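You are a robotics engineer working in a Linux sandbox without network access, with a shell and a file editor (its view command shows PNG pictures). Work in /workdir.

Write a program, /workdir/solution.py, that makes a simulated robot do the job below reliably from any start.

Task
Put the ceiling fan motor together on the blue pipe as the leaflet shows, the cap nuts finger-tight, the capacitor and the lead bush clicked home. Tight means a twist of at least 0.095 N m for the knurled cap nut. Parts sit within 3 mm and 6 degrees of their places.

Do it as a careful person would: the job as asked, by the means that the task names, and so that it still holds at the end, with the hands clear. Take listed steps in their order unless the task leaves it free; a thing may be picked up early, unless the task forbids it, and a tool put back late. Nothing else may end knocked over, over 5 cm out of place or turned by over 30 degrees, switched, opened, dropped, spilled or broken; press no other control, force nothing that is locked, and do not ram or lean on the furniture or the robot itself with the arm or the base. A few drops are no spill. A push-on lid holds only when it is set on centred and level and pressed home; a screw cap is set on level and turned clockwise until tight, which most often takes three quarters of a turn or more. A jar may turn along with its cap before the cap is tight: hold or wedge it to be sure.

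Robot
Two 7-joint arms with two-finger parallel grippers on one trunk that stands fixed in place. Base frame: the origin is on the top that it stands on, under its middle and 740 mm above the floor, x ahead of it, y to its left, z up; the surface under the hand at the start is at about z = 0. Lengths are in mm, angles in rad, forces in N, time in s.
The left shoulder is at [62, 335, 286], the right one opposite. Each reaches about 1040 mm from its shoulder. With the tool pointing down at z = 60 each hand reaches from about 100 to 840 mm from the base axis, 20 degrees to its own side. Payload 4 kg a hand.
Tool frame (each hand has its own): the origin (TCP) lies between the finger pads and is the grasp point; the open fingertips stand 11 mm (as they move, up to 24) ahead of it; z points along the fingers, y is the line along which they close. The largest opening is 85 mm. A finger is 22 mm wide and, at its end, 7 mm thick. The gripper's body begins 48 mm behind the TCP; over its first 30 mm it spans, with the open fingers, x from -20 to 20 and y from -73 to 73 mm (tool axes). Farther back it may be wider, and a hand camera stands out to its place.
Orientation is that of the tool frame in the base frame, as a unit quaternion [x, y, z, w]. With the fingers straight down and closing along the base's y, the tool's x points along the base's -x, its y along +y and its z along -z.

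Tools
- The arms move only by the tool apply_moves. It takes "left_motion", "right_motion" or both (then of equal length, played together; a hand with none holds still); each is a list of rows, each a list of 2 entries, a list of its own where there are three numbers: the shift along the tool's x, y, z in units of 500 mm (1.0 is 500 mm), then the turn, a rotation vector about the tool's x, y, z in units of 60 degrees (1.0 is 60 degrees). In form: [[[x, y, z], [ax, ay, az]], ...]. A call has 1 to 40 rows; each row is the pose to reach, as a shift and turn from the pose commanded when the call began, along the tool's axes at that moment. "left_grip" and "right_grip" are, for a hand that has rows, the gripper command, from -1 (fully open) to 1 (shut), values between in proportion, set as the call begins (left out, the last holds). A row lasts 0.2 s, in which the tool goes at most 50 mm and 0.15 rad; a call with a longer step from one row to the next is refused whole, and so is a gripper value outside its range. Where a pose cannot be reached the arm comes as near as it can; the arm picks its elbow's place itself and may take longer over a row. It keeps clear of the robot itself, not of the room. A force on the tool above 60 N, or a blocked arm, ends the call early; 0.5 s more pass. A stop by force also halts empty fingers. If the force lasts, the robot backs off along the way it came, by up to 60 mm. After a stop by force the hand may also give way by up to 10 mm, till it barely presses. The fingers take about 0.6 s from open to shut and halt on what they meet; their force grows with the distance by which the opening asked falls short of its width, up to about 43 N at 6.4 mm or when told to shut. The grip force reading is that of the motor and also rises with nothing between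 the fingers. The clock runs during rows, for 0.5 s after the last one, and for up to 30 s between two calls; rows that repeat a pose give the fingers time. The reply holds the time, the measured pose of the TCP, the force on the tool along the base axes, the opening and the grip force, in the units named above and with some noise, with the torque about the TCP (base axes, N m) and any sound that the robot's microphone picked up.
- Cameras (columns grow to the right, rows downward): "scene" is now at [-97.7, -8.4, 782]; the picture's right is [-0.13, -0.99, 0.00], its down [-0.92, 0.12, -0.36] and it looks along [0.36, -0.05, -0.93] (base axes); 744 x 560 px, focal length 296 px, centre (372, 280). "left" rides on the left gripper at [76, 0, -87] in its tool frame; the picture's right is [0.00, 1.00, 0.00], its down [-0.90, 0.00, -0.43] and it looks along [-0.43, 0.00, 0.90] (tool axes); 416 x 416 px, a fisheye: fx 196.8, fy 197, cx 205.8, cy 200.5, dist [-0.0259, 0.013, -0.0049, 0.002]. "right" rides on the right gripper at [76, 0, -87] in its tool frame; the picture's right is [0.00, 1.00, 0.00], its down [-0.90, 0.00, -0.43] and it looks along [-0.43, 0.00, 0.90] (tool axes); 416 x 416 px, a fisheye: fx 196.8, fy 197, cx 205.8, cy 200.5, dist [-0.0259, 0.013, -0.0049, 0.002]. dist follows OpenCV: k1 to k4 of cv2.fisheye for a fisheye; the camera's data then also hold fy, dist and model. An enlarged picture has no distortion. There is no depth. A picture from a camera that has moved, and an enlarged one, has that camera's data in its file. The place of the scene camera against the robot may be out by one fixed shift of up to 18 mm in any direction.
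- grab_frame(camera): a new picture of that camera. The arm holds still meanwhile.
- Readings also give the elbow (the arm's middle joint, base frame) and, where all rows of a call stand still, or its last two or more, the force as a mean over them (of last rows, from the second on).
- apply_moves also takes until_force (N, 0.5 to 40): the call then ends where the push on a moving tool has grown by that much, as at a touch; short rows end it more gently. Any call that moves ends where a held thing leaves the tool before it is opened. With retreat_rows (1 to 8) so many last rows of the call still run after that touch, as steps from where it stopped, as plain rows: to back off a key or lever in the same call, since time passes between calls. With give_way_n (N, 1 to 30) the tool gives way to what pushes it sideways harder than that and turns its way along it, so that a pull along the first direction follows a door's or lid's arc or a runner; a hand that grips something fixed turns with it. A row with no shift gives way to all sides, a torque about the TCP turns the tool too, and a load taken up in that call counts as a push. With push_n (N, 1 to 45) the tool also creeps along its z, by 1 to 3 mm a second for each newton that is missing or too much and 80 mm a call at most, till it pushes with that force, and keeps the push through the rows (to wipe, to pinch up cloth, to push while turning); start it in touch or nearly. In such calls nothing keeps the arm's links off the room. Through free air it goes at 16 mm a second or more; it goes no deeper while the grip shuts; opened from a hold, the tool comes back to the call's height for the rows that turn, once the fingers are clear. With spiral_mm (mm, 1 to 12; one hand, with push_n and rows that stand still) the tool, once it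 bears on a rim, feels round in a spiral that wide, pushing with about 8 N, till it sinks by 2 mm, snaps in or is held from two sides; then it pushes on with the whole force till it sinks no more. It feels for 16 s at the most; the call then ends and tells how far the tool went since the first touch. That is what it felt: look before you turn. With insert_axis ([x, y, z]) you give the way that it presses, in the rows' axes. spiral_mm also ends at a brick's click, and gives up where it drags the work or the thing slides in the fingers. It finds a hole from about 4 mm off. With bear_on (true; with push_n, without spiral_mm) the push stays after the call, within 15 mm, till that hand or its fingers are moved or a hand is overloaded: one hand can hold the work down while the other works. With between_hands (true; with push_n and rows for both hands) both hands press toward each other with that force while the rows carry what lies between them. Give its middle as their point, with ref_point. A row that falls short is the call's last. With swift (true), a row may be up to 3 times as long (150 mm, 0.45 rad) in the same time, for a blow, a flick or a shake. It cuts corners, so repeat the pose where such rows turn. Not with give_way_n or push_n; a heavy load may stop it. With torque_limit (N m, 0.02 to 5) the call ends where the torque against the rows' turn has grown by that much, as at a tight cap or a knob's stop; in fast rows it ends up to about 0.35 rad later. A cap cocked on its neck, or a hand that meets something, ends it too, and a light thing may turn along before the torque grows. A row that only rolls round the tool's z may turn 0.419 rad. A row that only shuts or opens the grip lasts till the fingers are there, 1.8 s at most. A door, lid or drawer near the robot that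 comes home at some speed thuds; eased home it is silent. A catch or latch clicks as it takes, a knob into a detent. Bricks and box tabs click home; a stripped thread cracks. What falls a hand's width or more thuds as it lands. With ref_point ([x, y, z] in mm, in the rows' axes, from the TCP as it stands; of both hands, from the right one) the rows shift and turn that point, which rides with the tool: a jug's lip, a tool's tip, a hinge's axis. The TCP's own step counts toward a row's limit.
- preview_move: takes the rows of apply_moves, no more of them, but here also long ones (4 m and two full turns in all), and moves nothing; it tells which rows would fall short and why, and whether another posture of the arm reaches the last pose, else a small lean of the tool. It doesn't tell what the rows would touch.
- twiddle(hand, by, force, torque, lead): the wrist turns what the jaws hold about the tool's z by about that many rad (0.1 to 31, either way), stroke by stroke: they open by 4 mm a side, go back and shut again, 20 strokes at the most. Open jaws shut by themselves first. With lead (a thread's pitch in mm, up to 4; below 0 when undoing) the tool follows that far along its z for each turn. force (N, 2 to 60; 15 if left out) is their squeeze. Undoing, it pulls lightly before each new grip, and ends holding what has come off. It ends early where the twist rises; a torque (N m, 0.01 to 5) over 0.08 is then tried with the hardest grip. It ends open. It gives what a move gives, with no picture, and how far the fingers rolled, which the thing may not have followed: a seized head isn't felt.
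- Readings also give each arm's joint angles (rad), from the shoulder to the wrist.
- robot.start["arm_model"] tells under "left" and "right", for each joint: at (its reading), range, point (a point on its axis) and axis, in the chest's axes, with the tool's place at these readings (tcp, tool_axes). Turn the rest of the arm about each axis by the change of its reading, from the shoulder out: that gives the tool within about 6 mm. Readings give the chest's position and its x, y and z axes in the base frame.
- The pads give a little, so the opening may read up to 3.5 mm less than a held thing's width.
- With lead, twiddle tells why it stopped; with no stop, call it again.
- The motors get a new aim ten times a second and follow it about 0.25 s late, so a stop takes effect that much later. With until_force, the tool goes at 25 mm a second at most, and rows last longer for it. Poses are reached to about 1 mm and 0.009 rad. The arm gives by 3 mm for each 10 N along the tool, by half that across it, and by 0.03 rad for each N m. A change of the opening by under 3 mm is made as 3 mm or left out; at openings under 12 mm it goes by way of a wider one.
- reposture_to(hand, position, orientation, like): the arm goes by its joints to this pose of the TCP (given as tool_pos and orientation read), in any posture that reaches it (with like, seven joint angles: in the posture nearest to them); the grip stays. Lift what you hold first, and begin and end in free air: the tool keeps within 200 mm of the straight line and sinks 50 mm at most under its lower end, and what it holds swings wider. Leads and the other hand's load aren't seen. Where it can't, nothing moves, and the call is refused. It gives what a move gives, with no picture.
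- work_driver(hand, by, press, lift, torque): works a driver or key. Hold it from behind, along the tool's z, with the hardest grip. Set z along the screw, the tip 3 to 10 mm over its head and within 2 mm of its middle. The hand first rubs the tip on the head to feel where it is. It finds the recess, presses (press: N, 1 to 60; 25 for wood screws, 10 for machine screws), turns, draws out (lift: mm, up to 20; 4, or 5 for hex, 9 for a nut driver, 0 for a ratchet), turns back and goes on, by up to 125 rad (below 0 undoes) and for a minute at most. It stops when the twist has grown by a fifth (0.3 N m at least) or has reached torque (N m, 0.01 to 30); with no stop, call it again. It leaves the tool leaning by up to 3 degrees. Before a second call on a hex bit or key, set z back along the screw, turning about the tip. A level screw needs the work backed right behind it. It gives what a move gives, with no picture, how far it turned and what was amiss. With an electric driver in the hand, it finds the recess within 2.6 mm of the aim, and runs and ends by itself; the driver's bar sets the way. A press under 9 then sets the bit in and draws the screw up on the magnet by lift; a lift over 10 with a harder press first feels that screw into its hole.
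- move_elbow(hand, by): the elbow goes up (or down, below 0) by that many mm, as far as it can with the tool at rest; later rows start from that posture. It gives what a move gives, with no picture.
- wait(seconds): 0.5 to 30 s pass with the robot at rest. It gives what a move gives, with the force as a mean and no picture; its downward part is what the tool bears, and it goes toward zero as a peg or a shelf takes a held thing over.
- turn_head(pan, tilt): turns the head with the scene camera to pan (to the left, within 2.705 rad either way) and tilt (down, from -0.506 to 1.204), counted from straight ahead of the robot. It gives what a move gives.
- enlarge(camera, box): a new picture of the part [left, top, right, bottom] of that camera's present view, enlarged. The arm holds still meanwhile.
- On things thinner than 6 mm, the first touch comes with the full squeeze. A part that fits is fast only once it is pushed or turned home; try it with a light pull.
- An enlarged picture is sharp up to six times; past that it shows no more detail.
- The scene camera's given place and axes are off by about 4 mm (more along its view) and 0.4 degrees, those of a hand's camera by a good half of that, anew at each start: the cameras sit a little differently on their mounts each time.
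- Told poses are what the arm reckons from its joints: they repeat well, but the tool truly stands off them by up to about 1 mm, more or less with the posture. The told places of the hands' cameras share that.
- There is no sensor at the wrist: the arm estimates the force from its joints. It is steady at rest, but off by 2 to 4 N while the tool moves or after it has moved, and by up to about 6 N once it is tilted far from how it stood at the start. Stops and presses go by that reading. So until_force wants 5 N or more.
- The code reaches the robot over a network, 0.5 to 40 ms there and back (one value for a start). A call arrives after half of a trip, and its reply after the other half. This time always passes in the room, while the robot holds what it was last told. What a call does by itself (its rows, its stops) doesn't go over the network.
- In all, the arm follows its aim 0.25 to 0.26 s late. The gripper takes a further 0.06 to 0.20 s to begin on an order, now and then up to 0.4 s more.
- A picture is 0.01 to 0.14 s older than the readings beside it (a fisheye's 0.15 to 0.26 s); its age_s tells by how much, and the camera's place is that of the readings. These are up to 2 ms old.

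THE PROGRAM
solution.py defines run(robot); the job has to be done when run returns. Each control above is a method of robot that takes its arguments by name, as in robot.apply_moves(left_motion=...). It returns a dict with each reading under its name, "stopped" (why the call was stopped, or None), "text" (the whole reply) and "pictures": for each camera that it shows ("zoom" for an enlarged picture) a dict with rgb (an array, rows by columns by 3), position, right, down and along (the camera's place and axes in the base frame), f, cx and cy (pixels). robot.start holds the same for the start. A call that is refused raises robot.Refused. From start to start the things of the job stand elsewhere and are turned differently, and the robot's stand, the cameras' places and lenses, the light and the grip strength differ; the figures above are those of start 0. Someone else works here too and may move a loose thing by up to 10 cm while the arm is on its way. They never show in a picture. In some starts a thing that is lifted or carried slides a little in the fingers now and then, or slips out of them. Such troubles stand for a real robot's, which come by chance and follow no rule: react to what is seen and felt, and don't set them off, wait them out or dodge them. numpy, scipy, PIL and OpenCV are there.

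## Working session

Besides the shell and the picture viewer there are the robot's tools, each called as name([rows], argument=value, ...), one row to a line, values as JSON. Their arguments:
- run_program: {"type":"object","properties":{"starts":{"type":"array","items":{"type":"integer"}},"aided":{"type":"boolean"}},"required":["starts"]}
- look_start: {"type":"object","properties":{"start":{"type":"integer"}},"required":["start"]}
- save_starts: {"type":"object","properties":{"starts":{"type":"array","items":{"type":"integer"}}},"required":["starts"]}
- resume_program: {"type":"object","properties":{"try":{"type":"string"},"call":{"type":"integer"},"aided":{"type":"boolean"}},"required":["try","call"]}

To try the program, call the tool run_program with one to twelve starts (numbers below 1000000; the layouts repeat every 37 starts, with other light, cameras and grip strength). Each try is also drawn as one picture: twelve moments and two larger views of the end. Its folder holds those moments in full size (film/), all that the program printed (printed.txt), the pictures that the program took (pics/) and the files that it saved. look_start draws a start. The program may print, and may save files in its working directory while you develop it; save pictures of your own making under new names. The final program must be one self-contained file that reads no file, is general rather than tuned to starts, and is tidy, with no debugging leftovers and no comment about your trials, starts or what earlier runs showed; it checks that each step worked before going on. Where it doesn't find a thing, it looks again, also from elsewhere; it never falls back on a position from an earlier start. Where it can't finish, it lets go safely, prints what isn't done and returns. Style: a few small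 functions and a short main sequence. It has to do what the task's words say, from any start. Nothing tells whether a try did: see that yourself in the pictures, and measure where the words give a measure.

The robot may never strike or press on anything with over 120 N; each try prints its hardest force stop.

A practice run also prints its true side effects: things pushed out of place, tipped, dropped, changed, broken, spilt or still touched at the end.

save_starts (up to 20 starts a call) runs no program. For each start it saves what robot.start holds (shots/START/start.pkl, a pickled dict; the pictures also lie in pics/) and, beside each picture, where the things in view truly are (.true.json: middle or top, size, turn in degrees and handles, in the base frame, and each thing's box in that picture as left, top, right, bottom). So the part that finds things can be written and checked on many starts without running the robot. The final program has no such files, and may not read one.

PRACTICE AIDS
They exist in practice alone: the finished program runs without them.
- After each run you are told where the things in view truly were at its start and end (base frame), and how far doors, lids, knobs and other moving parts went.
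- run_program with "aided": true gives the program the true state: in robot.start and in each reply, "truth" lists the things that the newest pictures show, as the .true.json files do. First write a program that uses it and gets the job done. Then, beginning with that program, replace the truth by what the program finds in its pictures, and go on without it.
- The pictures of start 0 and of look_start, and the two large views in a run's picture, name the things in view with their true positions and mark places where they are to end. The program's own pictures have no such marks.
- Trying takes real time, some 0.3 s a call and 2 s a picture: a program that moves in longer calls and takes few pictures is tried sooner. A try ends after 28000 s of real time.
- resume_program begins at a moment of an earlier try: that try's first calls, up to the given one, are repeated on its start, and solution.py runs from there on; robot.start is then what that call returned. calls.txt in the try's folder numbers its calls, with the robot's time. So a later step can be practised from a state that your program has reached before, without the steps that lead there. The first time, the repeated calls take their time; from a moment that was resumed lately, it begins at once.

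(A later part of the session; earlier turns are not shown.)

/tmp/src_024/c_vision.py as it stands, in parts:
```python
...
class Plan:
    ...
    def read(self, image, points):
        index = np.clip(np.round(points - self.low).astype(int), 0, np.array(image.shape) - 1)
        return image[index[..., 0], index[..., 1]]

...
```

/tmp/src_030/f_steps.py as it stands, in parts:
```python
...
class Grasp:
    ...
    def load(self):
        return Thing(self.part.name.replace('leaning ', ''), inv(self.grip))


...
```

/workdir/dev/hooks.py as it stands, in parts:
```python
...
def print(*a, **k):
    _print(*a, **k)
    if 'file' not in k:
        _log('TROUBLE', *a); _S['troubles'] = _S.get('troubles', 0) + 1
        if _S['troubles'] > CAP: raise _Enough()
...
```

resume_program(try="030_start84", call=661, aided=true)

```text
start 84: the program ran to its end; ended at 1301 s after 10 calls; force stops 0; side effects: none; picture: runs/031_start84/film.png
truly, at the start (base frame, mm): black-sealed bearing middle [120.0, 2.0, 5.0], turned -15.0 degrees; rewound fan stator middle [311.0, -213.0, 59.0], turned -29.0 degrees; brass spacer middle [450.0, -42.0, 5.0], turned 77.0 degrees; brown top cover middle [506.0, 428.0, 12.0], turned 98.0 degrees; red fibre washer middle [324.0, 296.0, 17.0], turned -94.0 degrees; red fibre washer middle [321.0, 256.0, 17.0], turned -94.0 degrees; red fibre washer middle [319.0, 216.0, 17.0], turned -94.0 degrees; capacitor clip middle [559.0, -275.0, 8.0], turned -100.0 degrees; knurled cap nut middle [316.0, 348.0, 8.0], turned 98.0 degrees; knurled cap nut middle [280.0, 33.0, 8.0], turned -135.0 degrees; knurled cap nut middle [274.0, 114.0, 8.0], turned 150.0 degrees; white running capacitor middle [507.0, -171.0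, 14.0], turned 114.0 degrees; black lead bush middle [141.0, -112.0, 7.0], turned -151.0 degrees; studded rotor housing middle [385.0, 95.0, 68.0], turned -90.0 degrees; motor leaflet middle [664.0, 96.0, 133.0], turned -92.0 degrees; stator rest middle [371.0, -129.0, 13.0], turned -88.0 degrees
truly, at the end (base frame, mm): rewound fan stator middle [386.0, 95.0, 104.0], turned -57.0 degrees; brown top cover middle [385.0, 95.0, 95.0], turned 91.0 degrees; red fibre washer middle [440.0, 42.0, 89.0], turned -39.0 degrees; red fibre washer middle [331.0, 147.0, 89.0], turned -45.0 degrees; red fibre washer middle [437.0, 149.0, 89.0], turned -177.0 degrees; capacitor clip middle [386.0, 75.0, 119.0], turned -89.0 degrees; knurled cap nut middle [333.0, 41.0, 97.0], turned -175.0 degrees; knurled cap nut middle [493.0, 154.0, 8.0], turned -25.0 degrees; knurled cap nut middle [271.0, 28.0, 8.0], turned 154.0 degrees; white running capacitor middle [386.0, 62.0, 140.0], turned -63.0 degrees; black lead bush middle [141.0, -112.0, 7.0], turned -151.0 degrees; studded rotor housing middle [385.0, 95.0, 68.0], turned -89.0 degrees; stator rest middle [371.0, -129.0, 13.0], turned -88.0 degrees; washer rest middle [324.0, 241.0, 8.0], turned -94.0 degrees; motor leaflet middle [664.0, 96.0, 133.0], turned -92.0 degrees
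```

resume_program(try="030_start89", call=610, aided=true)

```text
start 89: the program crashed; ended at 1748 s after 15 calls; force stops 0; side effects: none; picture: runs/032_start89/film.png
truly, at the start (base frame, mm): black-sealed bearing middle [388.0, 139.0, 5.0], turned 119.0 degrees; rewound fan stator middle [387.0, -129.0, 60.0], turned -24.0 degrees; brass spacer middle [526.0, -257.0, 5.0], turned 28.0 degrees; blue-sealed bearing middle [244.0, -74.0, 6.0], turned 8.0 degrees; brown top cover middle [395.0, 265.0, 12.0], turned -90.0 degrees; red fibre washer middle [225.0, 310.0, 17.0], turned -103.0 degrees; red fibre washer middle [216.0, 271.0, 17.0], turned -103.0 degrees; red fibre washer middle [208.0, 232.0, 17.0], turned -103.0 degrees; red fibre washer middle [199.0, 193.0, 17.0], turned -103.0 degrees; capacitor clip middle [521.0, -360.0, 8.0], turned 148.0 degrees; knurled cap nut middle [264.0, 451.0, 8.0], turned -83.0 degrees; knurled cap nut middle [502.0, 246.0, 8.0], turned 8.0 degrees; knurled cap nut middle [197.0, 39.0, 8.0], turned -124.0 degrees; white running capacitor middle [326.0, -307.0, 14.0], turned 177.0 degrees; black lead bush middle [196.0, 76.0, 7.0], turned 20.0 degrees; studded rotor housing middle [335.0, 45.0, 68.0], turned -90.0 degrees
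truly, at the end (base frame, mm): rewound fan stator middle [334.0, 46.0, 104.0], turned 13.0 degrees; brown top cover middle [334.0, 45.0, 95.0], turned -92.0 degrees; capacitor clip middle [335.0, 26.0, 119.0], turned -88.0 degrees; knurled cap nut middle [389.0, 97.0, 97.0], turned -44.0 degrees; knurled cap nut middle [279.0, -6.0, 97.0], turned -31.0 degrees; knurled cap nut middle [282.0, 100.0, 97.0], turned -34.0 degrees; knurled cap nut middle [386.0, -10.0, 97.0], turned 146.0 degrees; white running capacitor middle [336.0, 15.0, 143.0], turned -137.0 degrees; black lead bush middle [196.0, 76.0, 7.0], turned 20.0 degrees; studded rotor housing middle [334.0, 45.0, 68.0], turned -92.0 degrees; stator rest middle [319.0, -172.0, 13.0], turned -76.0 degrees; motor leaflet middle [625.0, 55.0, 133.0], turned -91.0 degrees; washer rest middle [212.0, 251.0, 8.0], turned -103.0 degrees
Traceback (most recent call last):
  File "solution.py", line 1870, in run
    arm.grip(39); truth(); arm.move(shift(z=32) @ arm.pose); arm.grip(12)
                           ~~~~~~~~^^^^^^^^^^^^^^^^^^^^^^^^
  File "solution.py", line 696, in move
    raise Failed(stopped or 'the arm fell short')
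<run_path>.Failed: the arm fell short
```

resume_program(try="030_start74", call=831, aided=true)

```text
start 74: the program ran to its end; ended at 2185 s after 11 calls; force stops 1, the hardest at 60 N; side effects: none; picture: runs/033_start74/film.png
truly, at the start (base frame, mm): black-sealed bearing middle [115.0, -56.0, 5.0], turned -92.0 degrees; rewound fan stator middle [302.0, -177.0, 62.0], turned -136.0 degrees; brass spacer middle [323.0, -408.0, 5.0], turned 39.0 degrees; blue-sealed bearing middle [323.0, -303.0, 6.0], turned 82.0 degrees; brown top cover middle [396.0, 237.0, 12.0], turned -87.0 degrees; red fibre washer middle [189.0, 195.0, 17.0], turned -111.0 degrees; red fibre washer middle [175.0, 157.0, 17.0], turned -111.0 degrees; red fibre washer middle [161.0, 120.0, 17.0], turned -111.0 degrees; red fibre washer middle [146.0, 83.0, 17.0], turned -111.0 degrees; capacitor clip middle [221.0, -54.0, 8.0], turned 3.0 degrees; knurled cap nut middle [148.0, 417.0, 8.0], turned -70.0 degrees; knurled cap nut middle [207.0, 24.0, 8.0], turned 130.0 degrees; knurled cap nut middle [210.0, -107.0, 8.0], turned 166.0 degrees; white running capacitor middle [439.0, -163.0, 14.0], turned 95.0 degrees; black lead bush middle [444.0, -212.0, 7.0], turned -7.0 degrees; studded rotor housing middle [335.0, -5.0, 68.0], turned -90.0 degrees
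truly, at the end (base frame, mm): rewound fan stator middle [335.0, -4.0, 104.0], turned -80.0 degrees; brown top cover middle [336.0, -4.0, 95.0], turned 179.0 degrees; capacitor clip middle [335.0, -23.0, 119.0], turned -92.0 degrees; knurled cap nut middle [281.0, -57.0, 97.0], turned -32.0 degrees; knurled cap nut middle [390.0, 48.0, 97.0], turned 59.0 degrees; knurled cap nut middle [388.0, -59.0, 97.0], turned 121.0 degrees; knurled cap nut middle [283.0, 50.0, 97.0], turned 12.0 degrees; white running capacitor middle [334.0, -37.0, 139.0], turned 43.0 degrees; black lead bush middle [444.0, -212.0, 7.0], turned -7.0 degrees; studded rotor housing middle [336.0, -5.0, 68.0], turned -91.0 degrees; stator rest middle [370.0, -202.0, 13.0], turned -85.0 degrees; motor leaflet middle [581.0, -82.0, 133.0], turned -89.0 degrees; washer rest middle [168.0, 139.0, 8.0], turned -111.0 degrees
```

```bash
cd /workdir; for r in 031_start84 032_start89 033_start74; do echo == $r; cut -c1-520 runs/$r/log.txt | sed 's/; the commanded pose.*one//'; done
```

```text
== 031_start84
   1   1289     . wait  
   2   1289     . grab_ {'camera': 'left'} 
   3   1290     . wait  
   4   1290     . grab_ {'camera': 'right'} 
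   5   1297     . apply r {'until_force': 7.0} [386.2  62.7 168.9] F [-1.   1.   0.8] gap 26.4 gf 29.5 stopped in row 26 (right hand): the force on the tool changed by as much as was asked; the commanded pose now lies on the row's line, as far along as the tool got 
   5   1297 in [386.2  62.7 168.9] tilt [ 1.2  1.6 -0. ] M [  0. -18.   0.] 
   6   1299     . apply r {'until_force': 12} [386.7  62.5 166.6] F [-1.3  1.9 -1.3] gap 26.4 gf 30.3 stopped in row 11 (right hand): the force on the tool changed by as much as was asked; the commanded pose now lies on the row's line, as far along as the tool got HEARD snap
   6   1299 12 [386.7  62.5 166.6] tilt [2.8 0.4 0. ] M [-12. -16.  -6.] SNAP
   7   1299     . grab_ {'camera': 'right'} 
   7   1299 T capacitor clip [386.0, 75.0, 120.0] [112.0, 129.0] 0
   7   1299 T white running capacitor [387.0, 62.0, 141.0] [117.0, 165.0] 0
   8   1300     . apply r {'right_grip': 0.08} [386.5  62.3 167.1] F [-1.   0.7 -0.5] gap 39.2 gf 0.2  
   9   1301     . apply r  [386.4  62.3 217.4] F [-1.2  0.4 -0.9] gap 39.2 gf 0.1  
  10   1301     . grab_ {'camera': 'right'} 
  10   1301 T capacitor clip [386.0, 75.0, 119.0] [111.0, 128.0] 2
  10   1301 T white running capacitor [386.0, 62.0, 140.0] [115.0, 164.0] 1
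== 032_start89
   1   1722     . wait  
   2   1722     . grab_ {'camera': 'left'} 
   3   1724     . wait  
   4   1724     . grab_ {'camera': 'right'} 
   5   1730     . apply r {'until_force': 7.0} [336.2  13.9 169.3] F [-1.5  0.8  2.5] gap 26.3 gf 30.6 stopped in row 25 (right hand): the force on the tool changed by as much as was asked; the commanded pose now lies on the row's line, as far along as the tool got 
   5   1730 in [336.2  13.9 169.3] tilt [13.7 -4.6  0. ] M [  0. -27. -13.] 
   6   1732     . apply r {'until_force': 12} [336.5  13.9 168.6] F [-0.7  1.   2.3] gap 26.3 gf 30.4 stopped in row 9 (right hand): the force on the tool changed by as much as was asked; the commanded pose now lies on the row's line, as far along as the tool got 
   6   1732 12 [336.5  13.9 168.6] tilt [13.7 -4.6  0. ] M [-23.  -8. -14.] 
   7   1735     . apply r {'until_force': 20} [336.6  14.3 168.5] F [-0.5 -0.2  4. ] gap 26.3 gf 30.5 stopped in row 14 (right hand): the force on the tool changed by as much as was asked; the commanded pose now lies on the row's line, as far along as the tool got 
   7   1735 20 [336.6  14.3 168.5] tilt [15.2 -3.4 -0. ] M [-28. -12.  -7.] 
   8   1735     . grab_ {'camera': 'right'} 
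   8   1735 T capacitor clip [335.0, 25.0, 119.0] [108.0, 129.0] 5
   8   1735 T white running capacitor [336.0, 13.0, 143.0] [118.0, 167.0] 1
   9   1739     . apply r  [337.1  13.3 167.6] F [-2.  -1.  19.5] gap 26.3 gf 31.3  
   9   1739 give [337.1  13.3 167.6] tilt [ 16.9 -12.3   0.1] M [-17. -21. -11.] 
   9   1739 time: 1738.6
left_tool_pos: [549.8, 329.7, 619.9]
left_orientation: [0.795, 0.0, 0.606, -0.001]
left_ft_force: [-2.3, -1.3, -1.3]
left_mean force: [-2.4, -1.29, -1.35]
left_ft_torque: [0.19, -0.41, -0.13]
left_finger_gap: 25.9
left_gripper_force: 0.1
left_joint angles: [-0.016, -0.295, -0.009, 1.822, -0.019, 0.312, 0.017]
left_elbow: [-62.0, 333.0, 688.1]
right_tool_pos: [337.1, 13.3, 167.6]
right
  10   1739     . grab_ {'camera': 'right'} 
  10   1739 T capacitor clip [336.0, 24.0, 118.0] [107.0, 130.0] 6
  10   1739 T white running capacitor [337.0, 12.0, 142.0] [117.0, 166.0] 1
  11   1745     . apply r  [336.8  13.3 167.3] F [-1.1 -1.2 22.4] gap 26.3 gf 30.5  
  11   1745 wiggle [336.8  13.3 167.3] tilt [ 18.5 -11.    0.1] M [-26.   3. -15.] 
  11   1745 time: 1745.2
left_tool_pos: [549.8, 329.7, 620.0]
left_orientation: [0.795, 0.0, 0.606, -0.001]
left_ft_force: [-2.4, -1.2, -1.3]
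left_ft_torque: [0.2, -0.41, -0.14]
left_finger_gap: 25.9
left_gripper_force: 0.1
left_joint angles: [-0.016, -0.295, -0.009, 1.822, -0.019, 0.312, 0.017]
left_elbow: [-62.0, 333.0, 688.1]
right_tool_pos: [336.8, 13.3, 167.3]
right_orientation: [0.794, 0.608, -0.01, 0.0
  12   1745     . grab_ {'camera': 'right'} 
  12   1745 T capacitor clip [335.0, 24.0, 118.0] [107.0, 130.0] 6
  12   1745 T white running capacitor [336.0, 12.0, 141.0] [117.0, 166.0] 2
  13   1747     . apply r {'right_grip': 0.08} [336.5  13.9 167.9] F [-0.4  0.3  0.8] gap 39.2 gf 0.1  
  14   1747     . grab_ {'camera': 'right'} 
  14   1747 T capacitor clip [335.0, 26.0, 119.0] [109.0, 129.0] 4
  14   1747 T white running capacitor [336.0, 15.0, 143.0] [118.0, 168.0] 3
  15   1748     . apply r  [335.   11.3 188.7] F [-0.5  1.2  0.1] gap 39.2 gf 0.1  
== 033_start74
   1   2169     . wait  
   2   2169     . grab_ {'camera': 'left'} 
   3   2170     . wait  
   4   2170     . grab_ {'camera': 'right'} 
   5   2176     . apply l {'until_force': 7.0} [334.4 -35.9 169.5] F [-0.3  2.2  0.4] gap 26.5 gf 37.9 stopped in row 26 (left hand): the force on the tool changed by as much as was asked; the commanded pose now lies on the row's line, as far along as the tool got 
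   5   2176 in [334.4 -35.9 169.5] tilt [0.4 2.8 0. ] M [-13.  -1.  -5.] 
   6   2179     . apply l {'until_force': 12} [334.2 -36.3 167.2] F [-1.1  2.2 -0.2] gap 26.5 gf 38.2 stopped in row 10 (left hand): the force on the tool changed by as much as was asked; the commanded pose now lies on the row's line, as far along as the tool got 
   6   2179 12 [334.2 -36.3 167.2] tilt [-1.6 -1.2 -0. ] M [-30. -13.  21.] 
   7   2183     . apply l {'until_force': 20} [334.2 -36.2 163.6] F [-3.5  2.9  1.7] gap 26.5 gf 37.7 stopped in row 16 (left hand): the force on the tool changed by as much as was asked; the commanded pose now lies on the row's line, as far along as the tool got HEARD snap
   7   2183 20 [334.2 -36.2 163.6] tilt [-5.2  3.6  0. ] M [ -3. -29.   6.] SNAP
   8   2183     . grab_ {'camera': 'left'} 
   8   2183 T capacitor clip [334.0, -24.0, 119.0] [109.0, 129.0] 4
   8   2183 T white running capacitor [334.0, -38.0, 138.0] [114.0, 162.0] 0
   9   2184     . apply l {'left_grip': 0.08} [333.1 -36.3 162.3] F [-2.5  3.1  0.5] gap 39.1 gf 0.0  
  10   2185     . apply l  [333.4 -36.4 213.5] F [-0.9  1.4  0.5] gap 39.1 gf 0.1  
  11   2185     . grab_ {'camera': 'left'} 
  11   2185 T capacitor clip [335.0, -23.0, 119.0] [109.0, 129.0] 4
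  11   2185 T white running capacitor [334.0, -37.0, 139.0] [114.0, 163.0] 1
```

```bash
cd /workdir; grep -n -E " update |search|look_into|empty_pipe|handle|TROUBLE|set_down|sight" runs/030_start82/log.txt | cut -c1-420 | head -50; grep -c "" runs/030_start82/log.txt; cat runs/030_start82/printed.txt | head -20; ls runs/030_start82
```

```text
63:  51    111 update cover 422,326 100; leaning stator 248,-110 81; rail 229,251 100; rest 373,-105 100; clip 483,-342 85; lying capacitor 396,-249 84; blue bearing 247,17 75; black bearing 246,-276 76; bush 301,-299 100; nut 163,45 94; nut 439,464 93; washer 228,230 99; washer 228,311 99; washer 228,270 99; washer 228,191 99
65:  51    111 search 
66:  51    111 look_into [399.1 138.4   5. ]
70:  54    121 update nut 449,87 98; nut 381,195 95; washer 228,192 99; cover 422,326 100; leaning stator 248,-110 81; rail 229,251 100; rest 373,-105 100; clip 483,-342 85; lying capacitor 396,-249 84; blue bearing 247,17 75; black bearing 246,-276 76; bush 301,-299 100; nut 163,45 94; nut 439,464 93; washer 228,230 99; washer 228,311 99; washer 228,270 99
71:  54    121 look_into [399.1  48.4   5. ]
74:  56    126 update nut 450,86 98; nut 385,196 67; washer 228,192 99; cover 422,326 100; leaning stator 248,-110 81; rail 229,251 100; rest 373,-105 100; clip 483,-342 85; lying capacitor 396,-249 84; blue bearing 247,17 75; black bearing 246,-276 76; bush 301,-299 100; nut 163,45 94; nut 439,464 93; washer 228,230 99; washer 228,311 99; washer 228,270 99
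75:  56    126 look_into [139.1 368.4   5. ]
78:  58    134 update washer 228,311 99; washer 227,271 99; nut 450,86 98; nut 385,196 67; washer 228,192 99; cover 422,326 100; leaning stator 248,-110 81; rail 229,251 100; rest 373,-105 100; clip 483,-342 85; lying capacitor 396,-249 84; blue bearing 247,17 75; black bearing 246,-276 76; bush 301,-299 100; nut 163,45 94; nut 439,464 93; washer 228,230 99
79:  58    134 look_into [219.1 568.4   5. ]
85:  63    149 update washer 228,311 99; washer 227,271 99; nut 450,86 98; nut 385,196 67; washer 228,192 99; cover 422,326 100; leaning stator 248,-110 81; rail 229,251 100; rest 373,-105 100; clip 483,-342 85; lying capacitor 396,-249 84; blue bearing 247,17 75; black bearing 246,-276 76; bush 301,-299 100; nut 163,45 94; nut 439,464 93; washer 228,230 99
86:  63    149 look_into [ 129.1 -361.6    5. ]
90:  66    158 update washer 228,311 99; washer 227,271 99; nut 450,86 98; nut 385,196 67; washer 228,192 99; cover 422,326 100; leaning stator 248,-110 81; rail 229,251 100; rest 373,-105 100; clip 483,-342 85; lying capacitor 396,-249 84; blue bearing 247,17 75; black bearing 246,-276 76; bush 301,-299 100; nut 163,45 94; nut 439,464 93; washer 228,230 99
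91:  66    158 look_into [379.1 198.4   5. ]
94:  68    162 update washer 228,233 99; washer 228,193 99; washer 228,311 99; washer 227,271 99; nut 450,86 98; nut 385,196 67; cover 422,326 100; leaning stator 248,-110 81; rail 229,251 100; rest 373,-105 100; clip 483,-342 85; lying capacitor 396,-249 84; blue bearing 247,17 75; black bearing 246,-276 76; bush 301,-299 100; nut 163,45 94; nut 439,464 93
95:  68    162 look_into [449.1  88.4   5. ]
98:  70    164 update nut 453,87 75; washer 228,233 99; washer 228,193 99; washer 228,311 99; washer 227,271 99; nut 385,196 67; cover 422,326 100; leaning stator 248,-110 81; rail 229,251 100; rest 373,-105 100; clip 483,-342 85; lying capacitor 396,-249 84; blue bearing 247,17 75; black bearing 246,-276 76; bush 301,-299 100; nut 163,45 94; nut 439,464 93
99:  70    164 look_into [ 309.1 -131.6    5. ]
102:  72    166 update leaning stator 251,-112 88; rest 373,-107 100; blue bearing 248,17 81; bush 300,-298 99; nut 453,87 75; washer 228,233 99; washer 228,193 99; washer 228,311 99; washer 227,271 99; nut 385,196 67; cover 422,326 100; rail 229,251 100; clip 483,-342 85; lying capacitor 396,-249 84; black bearing 246,-276 76; nut 163,45 94; nut 439,464 93
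103:  72    166 look_into [309.1 -91.6   5. ]
106:  74    171 update leaning stator 253,-112 78; rest 376,-107 100; blue bearing 247,17 87; nut 163,47 97; bush 300,-298 99; nut 453,87 75; washer 228,233 99; washer 228,193 99; washer 228,311 99; washer 227,271 99; nut 385,196 67; cover 422,326 100; rail 229,251 100; clip 483,-342 85; lying capacitor 396,-249 84; black bearing 246,-276 76; nut 439,464 93
107:  74    171 look_into [99.1 18.4  5. ]
110:  76    175 update blue bearing 245,16 77; nut 162,46 97; leaning stator 253,-112 78; rest 376,-107 100; bush 300,-298 99; nut 453,87 75; washer 228,233 99; washer 228,193 99; washer 228,311 99; washer 227,271 99; nut 385,196 67; cover 422,326 100; rail 229,251 100; clip 483,-342 85; lying capacitor 396,-249 84; black bearing 246,-276 76; nut 439,464 93
111:  76    175 look_into [659.1 408.4   5. ]
115:  79    183 update blue bearing 245,16 77; nut 162,46 97; leaning stator 253,-112 78; rest 376,-107 100; bush 300,-298 99; nut 453,87 75; washer 228,233 99; washer 228,193 99; washer 228,311 99; washer 227,271 99; nut 385,196 67; cover 422,326 100; rail 229,251 100; clip 483,-342 85; lying capacitor 396,-249 84; black bearing 246,-276 76; nut 439,464 93
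116:  79    183 look_into [ 429.1 -261.6    5. ]
120:  82    190 update clip 482,-341 90; lying capacitor 392,-245 97; bush 301,-297 99; blue bearing 245,16 77; nut 162,46 97; leaning stator 253,-112 78; rest 376,-107 100; nut 453,87 75; washer 228,233 99; washer 228,193 99; washer 228,311 99; washer 227,271 99; nut 385,196 67; cover 422,326 100; rail 229,251 100; black bearing 246,-276 76; nut 439,464 93
121:  82    190 empty_pipe
122:  82    190 handle housing
123:  82    190 look_into [335.2  94.3 101. ] left
126:  84    195 update blue bearing 245,18 74; washer 228,192 99; washer 228,232 99; clip 482,-341 90; lying capacitor 392,-245 97; bush 301,-297 99; nut 162,46 97; leaning stator 253,-112 78; rest 376,-107 100; nut 453,87 75; washer 228,311 99; washer 227,271 99; nut 385,196 67; cover 422,326 100; rail 229,251 100; black bearing 246,-276 76; nut 439,464 93; housing 335,94 100
131:  87    200 sight left housing [334.8 94.4 37.0 | tilt 0.1 yaw -90.6] tool [334.9 94.4 66.2 | tilt 0.1 yaw -0.6]
149:  97    214 set_down left
157: 104    229 look_into [335.2  94.3   5. ]
161: 107    237 update blue bearing 246,20 86; nut 449,88 96; nut 382,196 96; washer 229,233 99; washer 229,193 99; clip 482,-341 90; lying capacitor 392,-245 97; bush 301,-297 99; nut 162,46 97; leaning stator 253,-112 78; rest 376,-107 100; washer 228,311 99; washer 227,271 99; cover 422,326 100; rail 229,251 100; black bearing 246,-276 76; nut 439,464 93; housing 554,549 100
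162: 107    237 look_into [335.2  94.3   5. ]
165: 109    252 update blue bearing 246,18 79; nut 162,47 97; nut 383,194 97; nut 449,86 95; washer 229,191 99; washer 230,231 99; clip 482,-341 90; lying capacitor 392,-245 97; bush 301,-297 99; leaning stator 253,-112 78; rest 376,-107 100; washer 228,311 99; washer 227,271 99; cover 422,326 100; rail 229,251 100; black bearing 246,-276 76; nut 439,464 93; housing 554,549 100
166: 109    252 look_into [335.2  94.3   5. ]
169: 111    260 update blue bearing 245,18 79; nut 448,87 99; nut 383,194 98; nut 161,47 93; washer 229,192 99; washer 229,231 99; clip 482,-341 90; lying capacitor 392,-245 97; bush 301,-297 99; leaning stator 253,-112 78; rest 376,-107 100; washer 228,311 99; washer 227,271 99; cover 422,326 100; rail 229,251 100; black bearing 246,-276 76; nut 439,464 93; housing 554,549 100
170: 111    260 look_into [335.2  94.3   5. ]
173: 113    263 update blue bearing 246,18 80; nut 448,86 91; nut 384,199 77; washer 229,232 99; washer 228,192 99; nut 161,47 93; clip 482,-341 90; lying capacitor 392,-245 97; bush 301,-297 99; leaning stator 253,-112 78; rest 376,-107 100; washer 228,311 99; washer 227,271 99; cover 422,326 100; rail 229,251 100; black bearing 246,-276 76; nut 439,464 93; housing 554,549 100
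174: 113    263 look_into [335.2  94.3   5. ]
177: 115    266 update blue bearing 246,18 78; nut 449,87 94; nut 384,197 91; washer 228,192 100; washer 229,232 99; nut 161,47 93; clip 482,-341 90; lying capacitor 392,-245 97; bush 301,-297 99; leaning stator 253,-112 78; rest 376,-107 100; washer 228,311 99; washer 227,271 99; cover 422,326 100; rail 229,251 100; black bearing 246,-276 76; nut 439,464 93; housing 554,549 100
178: 115    266 look_into [335.2  94.3   5. ]
181: 117    271 update blue bearing 246,21 79; nut 382,196 99; nut 448,89 98; washer 229,234 99; washer 228,194 99; nut 161,47 93; clip 482,-341 90; lying capacitor 392,-245 97; bush 301,-297 99; leaning stator 253,-112 78; rest 376,-107 100; washer 228,311 99; washer 227,271 99; cover 422,326 100; rail 229,251 100; black bearing 246,-276 76; nut 439,464 93; housing 554,549 100
182: 117    271 handle housing
183: 117    271 look_into [553.6 549.1  63. ] left
186: 119    274 update housing 554,549 96; nut 440,467 96; blue bearing 246,21 79; nut 382,196 99; nut 448,89 98; washer 229,234 99; washer 228,194 99; nut 161,47 93; clip 482,-341 90; lying capacitor 392,-245 97; bush 301,-297 99; leaning stator 253,-112 78; rest 376,-107 100; washer 228,311 99; washer 227,271 99; cover 422,326 100; rail 229,251 100; black bearing 246,-276 76
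191: 122    285 sight left housing [553.9 549.3 1.6 | tilt 0.5 yaw -90.2] tool [554.2 549.2 30.8 | tilt 0.5 yaw 104.8]
212: 134    308 TROUBLE housing: stopped (left hand): the held thing left the tool; the commanded pose is now the measured one
225: 145    317 update cover 421,326 100; cover 220,307 90; leaning stator 248,-110 83; rest 372,-105 100; clip 483,-342 84; lying capacitor 396,-249 83; blue bearing 247,17 76; black bearing 246,-276 78; bush 302,-299 100; nut 449,87 96; nut 163,46 95; nut 382,194 94; nut 439,464 93; washer 228,191 99; washer 229,234 99; washer 228,311 99; washer 227,271 99; rail 229,251 100
515
housing: stopped (left hand): the held thing left the tool; the commanded pose is now the measured one
Stopped, since no housing was found where it can be taken. Not fitted: black bearing, stator, spacer, blue bearing, cover, washer, washer, washer, washer, nut, nut, nut, nut, clip, capacitor, bush
calls.txt
film
film.png
fits.pkl
log.txt
pics
printed.txt
solution.py
```

```bash
cd /workdir; python3 - <<'EOF'
import json,glob
seen={}
for f in glob.glob('shots/8/pics/*.true.json'):
    d=json.load(open(f)); T=d if isinstance(d,list) else d.get('things',d.get('truth'))
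    for t in T: seen[(t['name'],tuple(t.get('centre',())))]=1
for k in sorted(seen): print(k)
EOF
for f in runs/0{22,23,24,28,30}_*/log.txt; do echo -n "$f "; grep -A45 -E " put (left|right) bush" $f | grep -E "until_force" | sed -E "s/.*until_force': ([0-9.]+)\} \[ *[-0-9.]+ +[-0-9.]+ +([0-9.]+) *\].*(HEARD snap|one |  )$/\1:\2 \3/" | cut -c1-24 | tr '\n' '|'; echo; done | grep '|'
```

```text
('black lead bush', (302.0, -299.0, 7.0))
('black-sealed bearing', (246.0, -275.0, 5.0))
('blue-sealed bearing', (247.0, 17.0, 6.0))
('brown top cover', (421.0, 328.0, 12.0))
('capacitor clip', (468.0, -332.0, 8.0))
('knurled cap nut', (162.0, 46.0, 8.0))
('knurled cap nut', (440.0, 465.0, 8.0))
('motor leaflet', (625.0, 167.0, 133.0))
('red fibre washer', (228.0, 191.0, 17.0))
('red fibre washer', (228.0, 231.0, 17.0))
('red fibre washer', (228.0, 271.0, 17.0))
('red fibre washer', (228.0, 311.0, 17.0))
('rewound fan stator', (250.0, -110.0, 59.0))
('stator rest', (375.0, -105.0, 13.0))
('studded rotor housing', (335.0, 95.0, 68.0))
('white running capacitor', (394.0, -244.0, 14.0))
runs/022_start11/log.txt 7.0:180.8   | 504    868     . apply |20:178. HEARD snap|
runs/022_start14/log.txt 7.0:180.7   |12:179.2 HEARD snap|
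runs/022_start18/log.txt 7.0:180.9   |12:179.7 HEARD snap|
runs/022_start19/log.txt 7.0:180.7   |12:177.4 HEARD snap|
runs/022_start3/log.txt 7.0:180.7   | 578    978     . apply |20:179.4 HEARD snap|
runs/022_start42/log.txt 7.0:181.1   | 633   1141     . apply |20:177.9 HEARD snap|
runs/022_start45/log.txt  717   1354     . apply | 718   1356     . apply |20:179.2 HEARD snap|
runs/023_start11/log.txt 8:25.7   |7.0:180.3   |12:179. HEARD snap|
runs/023_start18/log.txt 7.0:181.2   | 788   1575     . apply |20:180.1 HEARD snap|
runs/024_start20/log.txt  494   1495     . apply | 495   1498     . apply |20:175.9 HEARD snap|
runs/024_start21/log.txt 7.0:180.6   | 696   1952     . apply |20:179.5 HEARD snap|
runs/024_start23/log.txt 7.0:180.7   | 515   1532     . apply |20:179.3 HEARD snap|
runs/024_start24/log.txt 7.0:181.   | 757   2076     . apply |20:179.3 HEARD snap|
runs/024_start25/log.txt 7.0:181.4   | 551   1579     . apply |20:179.6 HEARD snap|
runs/024_start27/log.txt 7.0:180.1   | 797   2193     . apply |20:179.1 HEARD snap|
runs/024_start31/log.txt 7.0:180.6   |12:179.5 HEARD snap|
runs/028_start37/log.txt 7.0:180.5   |1142   2943     . apply |20:179.3 HEARD snap|
runs/028_start44/log.txt 7.0:181.1   | 679   1815     . apply |20:180. HEARD snap|
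runs/028_start49/log.txt 7.0:180.4   | 618   1732     . apply | 619   1736     . apply |30:179. HEARD snap|
runs/028_start65/log.txt 7.0:181.3   | 548   1554     . apply |20:179.9 HEARD snap|
runs/028_start66/log.txt 7.0:180.6   | 717   1938     . apply | 718   1941     . apply |30:179.4 HEARD snap|
runs/028_start67/log.txt 7.0:180.8   | 539   1528     . apply |20:177.5 HEARD snap|
runs/030_start100/log.txt 7.0:180.8   | 712   1871     . apply |20:180. HEARD snap|
runs/030_start74/log.txt 7.0:180.3   | 880   2255     . apply | 881   2258     . apply |30:177.8 HEARD snap|
runs/030_start76/log.txt  606   1703     . apply | 607   1705     . apply |20:177.7 HEARD snap|
runs/030_start79/log.txt 7.0:180.4   | 660   1820     . apply |20:179.2 HEARD snap|
runs/030_start80/log.txt 7.0:180.3   | 545   1548     . apply | 546   1552     . apply |30:176. HEARD snap|
runs/030_start83/log.txt 7.0:180.5   | 675   1824     . apply |20:178.7 HEARD snap|
runs/030_start84/log.txt 7.0:181.9   | 874   2171     . apply |20:175.7 HEARD snap|
runs/030_start87/log.txt  596   1694     . apply | 597   1696     . apply |20:177.1 HEARD snap|
runs/030_start89/log.txt 7.0:181.2   | 665   1836     . apply |20:175.4 HEARD snap|
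runs/030_start90/log.txt 7.0:180.3   | 720   1891     . apply | 721   1894     . apply |30:177.6 HEARD snap|
runs/030_start96/log.txt  743   2008     . apply | 744   2010     . apply |20:179.8 HEARD snap|
```

```bash
cd /workdir; cat /tmp/drops.py | head -30; python3 /tmp/drops.py 2>&1 | tail -60 | cut -c1-170; grep -c "set_down\| put " runs/0{22,23,24,28,30}_*/log.txt | awk -F: '{s+=$2} END {print s, NR}'; grep -h -E "sight (left|right) housing" runs/0{22,23,24,28,30}_*/log.txt | wc -l
```

```text
import re,sys,glob
for f in sorted(sum((glob.glob(f'/workdir/runs/{r}_start*/log.txt') for r in sys.argv[1:]),[])):
    L=open(f).read().split('\n')
    for i,l in enumerate(L):
        if 'TROUBLE' in l and ('slipped' in l or 'left the tool' in l):
            name=l.split('TROUBLE')[1].split(':')[0].strip()
            ev=next((x for x in L[max(0,i-12):i][::-1] if 'left the tool' in x and 'TROUBLE' not in x),'')
            m=re.search(r'\. (\w+) \w .*?(\[.*?\])',ev)
            nxt=[x for x in L[i:] if 'fit' in x and 'TRUTH' in x and name.split()[-1] in x.split('TRUTH')[1]][:1]
            print(f.split('/')[-2],l.split()[0],name,m.groups() if m else '', '->', nxt[0].split('TRUTH')[1] if nxt else '')
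885 50
53
```

```bash
cd /workdir; python3 /tmp/drops.py 022 023 024 028 030 2>&1 | cut -c1-150
```

```text
022_start14 268 washer ('apply', '[370.5 129.9 147. ]') -> 
022_start15 154 housing ('apply', '[333.5  42.2  75.3]') ->  otor housing [335.0, 44.0, 68.0] foot 38.0 tilt 0 yaw -57.0
022_start15 184 black bearing ('apply', '[390.8 153.3 111.4]') ->  aled bearing [392.0, 149.0, 5.0] foot 0.0 tilt 0 yaw 122.0
022_start15 688 nut ('apply', '[285.5 464.3  86.6]') -> 
022_start19 436 nut ('apply', '[256.9 311.2  87.3]') ->  rled cap nut [256.0, 312.0, 8.0] foot 0.0 tilt 0 yaw 97.0
022_start19 486 clip ('apply', '[254.9 -85.6  87.1]') ->  pacitor clip [218.0, -80.0, 8.0] foot 0.0 tilt 0 yaw 18.0
022_start3 121 spacer ('repos', '[ 476.9 -152.7  216.4]') ->  brass spacer [484.0, -159.0, 5.0] foot 0.0 tilt 0 yaw 128.0
022_start3 417 nut ('repos', '[194.   -8.7 218.6]') ->  rled cap nut [225.0, -82.0, 8.0] foot 0.0 tilt 0 yaw 94.0
022_start3 496 capacitor ('apply', '[413.2 192.  133.4]') ->  ng capacitor [571.0, 247.0, 14.0] foot -2.0 tilt 90 yaw 108.0
022_start39 162 black bearing ('apply', '[233.7 166.1  88. ]') ->  aled bearing [260.0, 141.0, 5.0] foot 0.0 tilt 180 yaw -148.0
022_start39 217 stator ('apply', '[ 329.1 -111.1  155.4]') ->  d fan stator [346.0, -100.0, 60.0] foot -18.0 tilt 16 yaw 9.0
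022_start41 174 cover ('repos', '[347.7  27.9 241.2]') ->  wn top cover [284.0, -6.0, 65.0] foot -2.0 tilt 43 yaw 108.0
022_start45 111 housing ('apply', '[575.9 552.8 101. ]') ->  otor housing [574.0, 549.0, 30.0] foot 0.0 tilt 0 yaw -89.0
022_start45 540 clip ('apply', '[ 484.4 -339.    83.9]') ->  pacitor clip [478.0, -336.0, 8.0] foot 0.0 tilt 0 yaw 142.0
023_start11 173 cover  ->  wn top cover [453.0, 239.0, 12.0] foot 0.0 tilt 0 yaw -105.0
023_start11 229 washer  ->  fibre washer [311.0, 244.0, 17.0] foot 15.0 tilt 0 yaw -101.0
023_start11 708 nut ('repos', '[259.7   8.2 218.7]') ->  rled cap nut [181.0, 226.0, 8.0] foot 0.0 tilt 0 yaw -126.0
023_start11 922 clip  ->  pacitor clip [402.0, -56.0, 102.0] foot 87.0 tilt 11 yaw -99.0
023_start11 984 capacitor  ->  ng capacitor [399.0, 179.0, 13.0] foot -3.0 tilt 90 yaw -120.0
023_start11 1076 bush ('repos', '[ 364.5 -249.1  218. ]') ->  ck lead bush [130.0, -100.0, 7.0] foot 0.0 tilt 180 yaw -88.0
023_start11 1127 bush  ->  ck lead bush [335.0, 294.0, 9.0] foot -4.0 tilt 90 yaw -48.0
023_start18 214 washer  ->  fibre washer [439.0, 58.0, 91.0] foot 86.0 tilt 156 yaw -15.0
023_start18 349 washer  ->  fibre washer [316.0, 397.0, 2.0] foot 0.0 tilt 180 yaw -175.0
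023_start18 406 nut  ->  rled cap nut [264.0, 44.0, 8.0] foot 0.0 tilt 0 yaw 71.0
023_start18 519 nut  ->  rled cap nut [350.0, 437.0, 8.0] foot 0.0 tilt 0 yaw 145.0
023_start18 581 nut  ->  rled cap nut [286.0, 20.0, 8.0] foot 0.0 tilt 0 yaw 119.0
023_start18 640 clip  ->  pacitor clip [31.0, 201.0, 8.0] foot 0.0 tilt 0 yaw -63.0
023_start18 748 bush  ->  ck lead bush [518.0, 101.0, 7.0] foot 0.0 tilt 0 yaw -12.0
023_start19 80 black bearing  ->  aled bearing [366.0, 21.0, 52.0] foot 43.0 tilt 14 yaw -131.0
023_start19 168 spacer  ->  brass spacer [525.0, -279.0, 5.0] foot 0.0 tilt 0 yaw 82.0
023_start19 401 nut  ->  rled cap nut [328.0, 272.0, 8.0] foot 0.0 tilt 0 yaw -15.0
023_start19 465 nut  ->  rled cap nut [332.0, 338.0, 8.0] foot 0.0 tilt 0 yaw -163.0
023_start19 552 nut  ->  rled cap nut [421.0, 53.0, 93.0] foot 84.0 tilt 90 yaw -107.0
023_start19 636 clip  -> 
023_start3 95 stator  ->  d fan stator [235.0, -288.0, 59.0] foot 0.0 tilt 0 yaw -149.0
023_start3 176 blue bearing  ->  aled bearing [237.0, 74.0, 6.0] foot 0.0 tilt 0 yaw 99.0
023_start3 231 cover ('apply', '[447.7 196.4 224.8]') ->  wn top cover [447.0, 195.0, 12.0] foot 0.0 tilt 0 yaw -97.0
023_start3 263 cover  ->  wn top cover [451.0, 193.0, 12.0] foot 0.0 tilt 0 yaw -91.0
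023_start3 420 nut  ->  rled cap nut [456.0, 340.0, 8.0] foot 0.0 tilt 0 yaw -177.0
023_start3 484 nut  ->  rled cap nut [289.0, 104.0, 8.0] foot 0.0 tilt 0 yaw -5.0
023_start3 577 nut  ->  rled cap nut [143.0, 257.0, 8.0] foot 0.0 tilt 0 yaw 50.0
023_start3 661 clip  -> 
024_start27 141 housing ('repos', '[525.9 487.9 270.9]') -> 
024_start27 342 washer ('repos', '[333.4 448.7 214.6]') ->  fibre washer [258.0, 404.0, 17.0] foot 15.0 tilt 0 yaw -82.0
024_start27 518 washer ('repos', '[374.8 216.  303.9]') ->  fibre washer [570.0, 421.0, 2.0] foot 0.0 tilt 0 yaw 174.0
028_start37 132 nut ('apply', '[326.1 -15.7  83.7]') ->  rled cap nut [352.0, -26.0, 8.0] foot -4.0 tilt 139 yaw -117.0
028_start37 257 black bearing ('apply', '[337.5  -4.8  83.2]') ->  aled bearing [336.0, -4.0, 49.0] foot 44.0 tilt 0 yaw -97.0
028_start37 855 nut ('repos', '[256.9 407.8 221.2]') ->  rled cap nut [156.0, 320.0, 6.0] foot -3.0 tilt 90 yaw -4.0
028_start43 73 black bearing ('apply', '[ 179.8 -215.    88.1]') ->  aled bearing [184.0, -221.0, 5.0] foot 0.0 tilt 0 yaw 18.0
028_start44 142 blue bearing ('apply', '[ 436.7 -370.5   85. ]') ->  aled bearing [435.0, -377.0, 6.0] foot 0.0 tilt 0 yaw -4.0
028_start46 173 black bearing ('apply', '[531.   95.   84.1]') ->  aled bearing [532.0, 95.0, 5.0] foot 0.0 tilt 0 yaw -140.0
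028_start46 277 blue bearing ('apply', '[ 337.  -197.   216.2]') ->  aled bearing [335.0, -198.0, 6.0] foot 0.0 tilt 0 yaw -15.0
028_start46 638 nut ('apply', '[438.8 149.1 182.3]') -> 
028_start50 259 washer ('repos', '[186.9 398.7 201.6]') ->  fibre washer [348.0, 384.0, 2.0] foot 0.0 tilt 0 yaw -70.0
028_start53 170 black bearing ('apply', '[ 283.4 -161.2   87.6]') ->  aled bearing [274.0, -163.0, 5.0] foot 0.0 tilt 0 yaw -164.0
028_start53 252 stator ('repos', '[350.1 108.4 293.8]') ->  d fan stator [329.0, 124.0, 59.0] foot 0.0 tilt 0 yaw 130.0
028_start59 104 housing ('repos', '[288.1  42.7 249.3]') ->  otor housing [282.0, 59.0, 75.0] foot 20.0 tilt 16 yaw -92.0
028_start59 538 washer ('repos', '[311.7  99.8 214.5]') ->  fibre washer [390.0, 125.0, 7.0] foot -3.0 tilt 90 yaw -171.0
030_start74 123 nut ('apply', '[256.3 110.2 171. ]') ->  rled cap nut [250.0, 84.0, 6.0] foot -3.0 tilt 90 yaw -15.0
030_start74 211 black bearing ('apply', '[123.3 -52.8  88.3]') ->  aled bearing [118.0, -53.0, 5.0] foot 0.0 tilt 0 yaw -90.0
030_start82 134 housing ('repos', '[348.6  75.8 307.1]') -> 
030_start83 100 housing ('repos', '[628.9 465.1 237.4]') -> 
030_start84 167 black bearing ('apply', '[130.   -8.1 191.5]') ->  aled bearing [130.0, -3.0, 5.0] foot 0.0 tilt 0 yaw -24.0
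030_start84 710 bush ('apply', '[ 141.4 -111.9   88.3]') ->  ck lead bush [140.0, -113.0, 7.0] foot 0.0 tilt 180 yaw -159.0
030_start84 746 bush ('apply', '[428.  -49.6 130.2]') ->  ck lead bush [306.0, -6.0, 9.0] foot -4.0 tilt 90 yaw 87.0
030_start90 97 housing ('apply', '[ 98.5 151.1 174.9]') ->  otor housing [78.0, 151.0, 30.0] foot 0.0 tilt 0 yaw 178.0
030_start90 639 capacitor ('repos', '[416.1  75.9 205.6]') ->  ng capacitor [389.0, 151.0, 14.0] foot -3.0 tilt 90 yaw -159.0
```

```bash
cd /workdir; python3 - <<'EOF'
import os,glob,re,time
for run in ('030_start84','030_start100','028_start37','024_start27','022_start45'):
    d=f'runs/{run}'; t0=os.path.getmtime(d+'/solution.py')
    print(run,'log end',round((os.path.getmtime(d+'/log.txt')-t0)/60,1),'film',round((os.path.getmtime(d+'/film.png')-t0)/60,1))
    P=sorted(glob.glob(d+'/pics/*.png'),key=os.path.getmtime)
    print('  ',[(os.path.basename(p)[:4],round((os.path.getmtime(p)-t0)/60,1)) for p in P[::len(P)//9]])
    print('  ',[(l.split()[0],l.split()[1],l.split()[3]) for l in open(d+'/log.txt') if ' handle ' in l][::2])
for r in ('022','023','024','028','030'):
    D=glob.glob(f'runs/{r}_*'); print(r, time.ctime(min(os.path.getmtime(d+'/solution.py') for d in D)), time.ctime(max(os.path.getmtime(d+'/film.png') for d in D)), sorted(int(open(d+'/log.txt').read().split('\n')[-2].split()[1]) for d in D if open(d+'/log.txt').read().split('\n')[-2].split()[1].isdigit()))
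EOF
```

```text
030_start84 log end 71.3 film -29970295.1
   [('404_', -29970295.1), ('311_', -29970295.1), ('747_', -29970295.1), ('296_', -29970295.1), ('639_', -29970295.1), ('288_', -29970295.1), ('934_', -29970295.1), ('095_', -29970295.1), ('820_', -29970295.1)]
   [('82', '192', 'housing'), ('153', '328', 'black'), ('235', '458', 'spacer'), ('269', '500', 'blue'), ('319', '582', 'washer'), ('369', '654', 'washer'), ('422', '725', 'nut'), ('486', '1152', 'nut'), ('577', '1631', 'clip'), ('694', '1837', 'bush')]
030_start100 log end 60.5 film -29970295.5
   [('404_', -29970295.5), ('511_', -29970295.5), ('535_', -29970295.5), ('135_', -29970295.5), ('569_', -29970295.5), ('014_', -29970295.5), ('228_', -29970295.5), ('609_', -29970295.5), ('013_', -29970295.5), ('387_', -29970295.5)]
   [('81', '181', 'housing'), ('127', '279', 'housing'), ('187', '376', 'stator'), ('238', '458', 'blue'), ('292', '552', 'washer'), ('343', '628', 'washer'), ('391', '687', 'nut'), ('476', '1142', 'nut'), ('605', '1705', 'clip'), ('691', '1842', 'bush')]
028_start37 log end 83.3 film -29970184.9
   [('404_', -29970184.9), ('382_', -29970184.9), ('774_', -29970184.9), ('796_', -29970184.9), ('186_', -29970184.9), ('098_', -29970184.9), ('614_', -29970184.9), ('563_', -29970184.9), ('929_', -29970184.9), ('123_', -29970184.9)]
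   [('92', '227', 'housing'), ('147', '338', 'nut'), ('235', '507', 'black'), ('286', '585', 'spacer'), ('334', '660', 'cover'), ('385', '739', 'washer'), ('435', '802', 'washer'), ('506', '929', 'nut'), ('568', '1101', 'clip'), ('658', '1329', 'nut'), ('752', '1789', 'nut'), ('1042', '2760', 'clip'), ('1118', '2902', 'bush')]
024_start27 log end 66.2 film -29970055.3
   [('366_', -29970055.3), ('758_', -29970055.3), ('000_', -29970055.3), ('521_', -29970055.3), ('558_', -29970055.3), ('069_', -29970055.3), ('462_', -29970055.3), ('395_', -29970055.3), ('076_', -29970055.3), ('844_', -29970055.3)]
   [('78', '196', 'housing'), ('125', '288', 'housing'), ('219', '488', 'stator'), ('279', '594', 'blue'), ('328', '664', 'washer'), ('419', '838', 'washer'), ('471', '938', 'washer'), ('498', '1008', 'washer'), ('592', '1363', 'nut'), ('656', '1793', 'nut'), ('732', '2086', 'capacitor')]
022_start45 log end 41.5 film -29969927.9
   [('106_', -29969927.9), ('147_', -29969927.9), ('145_', -29969927.9), ('108_', -29969927.9), ('682_', -29969927.9), ('111_', -29969927.9), ('384_', -29969927.9), ('596_', -29969927.9), ('345_', -29969927.9), ('031_', -29969927.9)]
   [('85', '226', 'housing'), ('166', '384', 'black'), ('231', '471', 'spacer'), ('266', '533', 'blue'), ('315', '604', 'washer'), ('365', '679', 'washer'), ('413', '738', 'nut'), ('471', '835', 'nut'), ('524', '930', 'clip'), ('697', '1326', 'bush')]
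022 Fri Dec 25 10:47:27 2026 Thu Jan  1 00:00:00 1970 [744, 868, 881, 881, 990, 1034, 1154, 1336, 1368, 1506]
023 Fri Dec 25 11:49:59 2026 Thu Jan  1 00:00:00 1970 [1588, 1664, 1808, 2457]
024 Fri Dec 25 12:54:25 2026 Thu Jan  1 00:00:00 1970 [112, 112, 115, 1512, 1543, 1591, 1703, 1800, 1850, 1964, 2093, 2206]
028 Fri Dec 25 15:04:53 2026 Thu Jan  1 00:00:00 1970 [893, 931, 1137, 1160, 1475, 1542, 1566, 1750, 1827, 1954, 2504, 2955]
030 Fri Dec 25 16:55:05 2026 Thu Jan  1 00:00:00 1970 [764, 1566, 1708, 1719, 1832, 1836, 1850, 1883, 1908, 2022, 2186, 2272]
```

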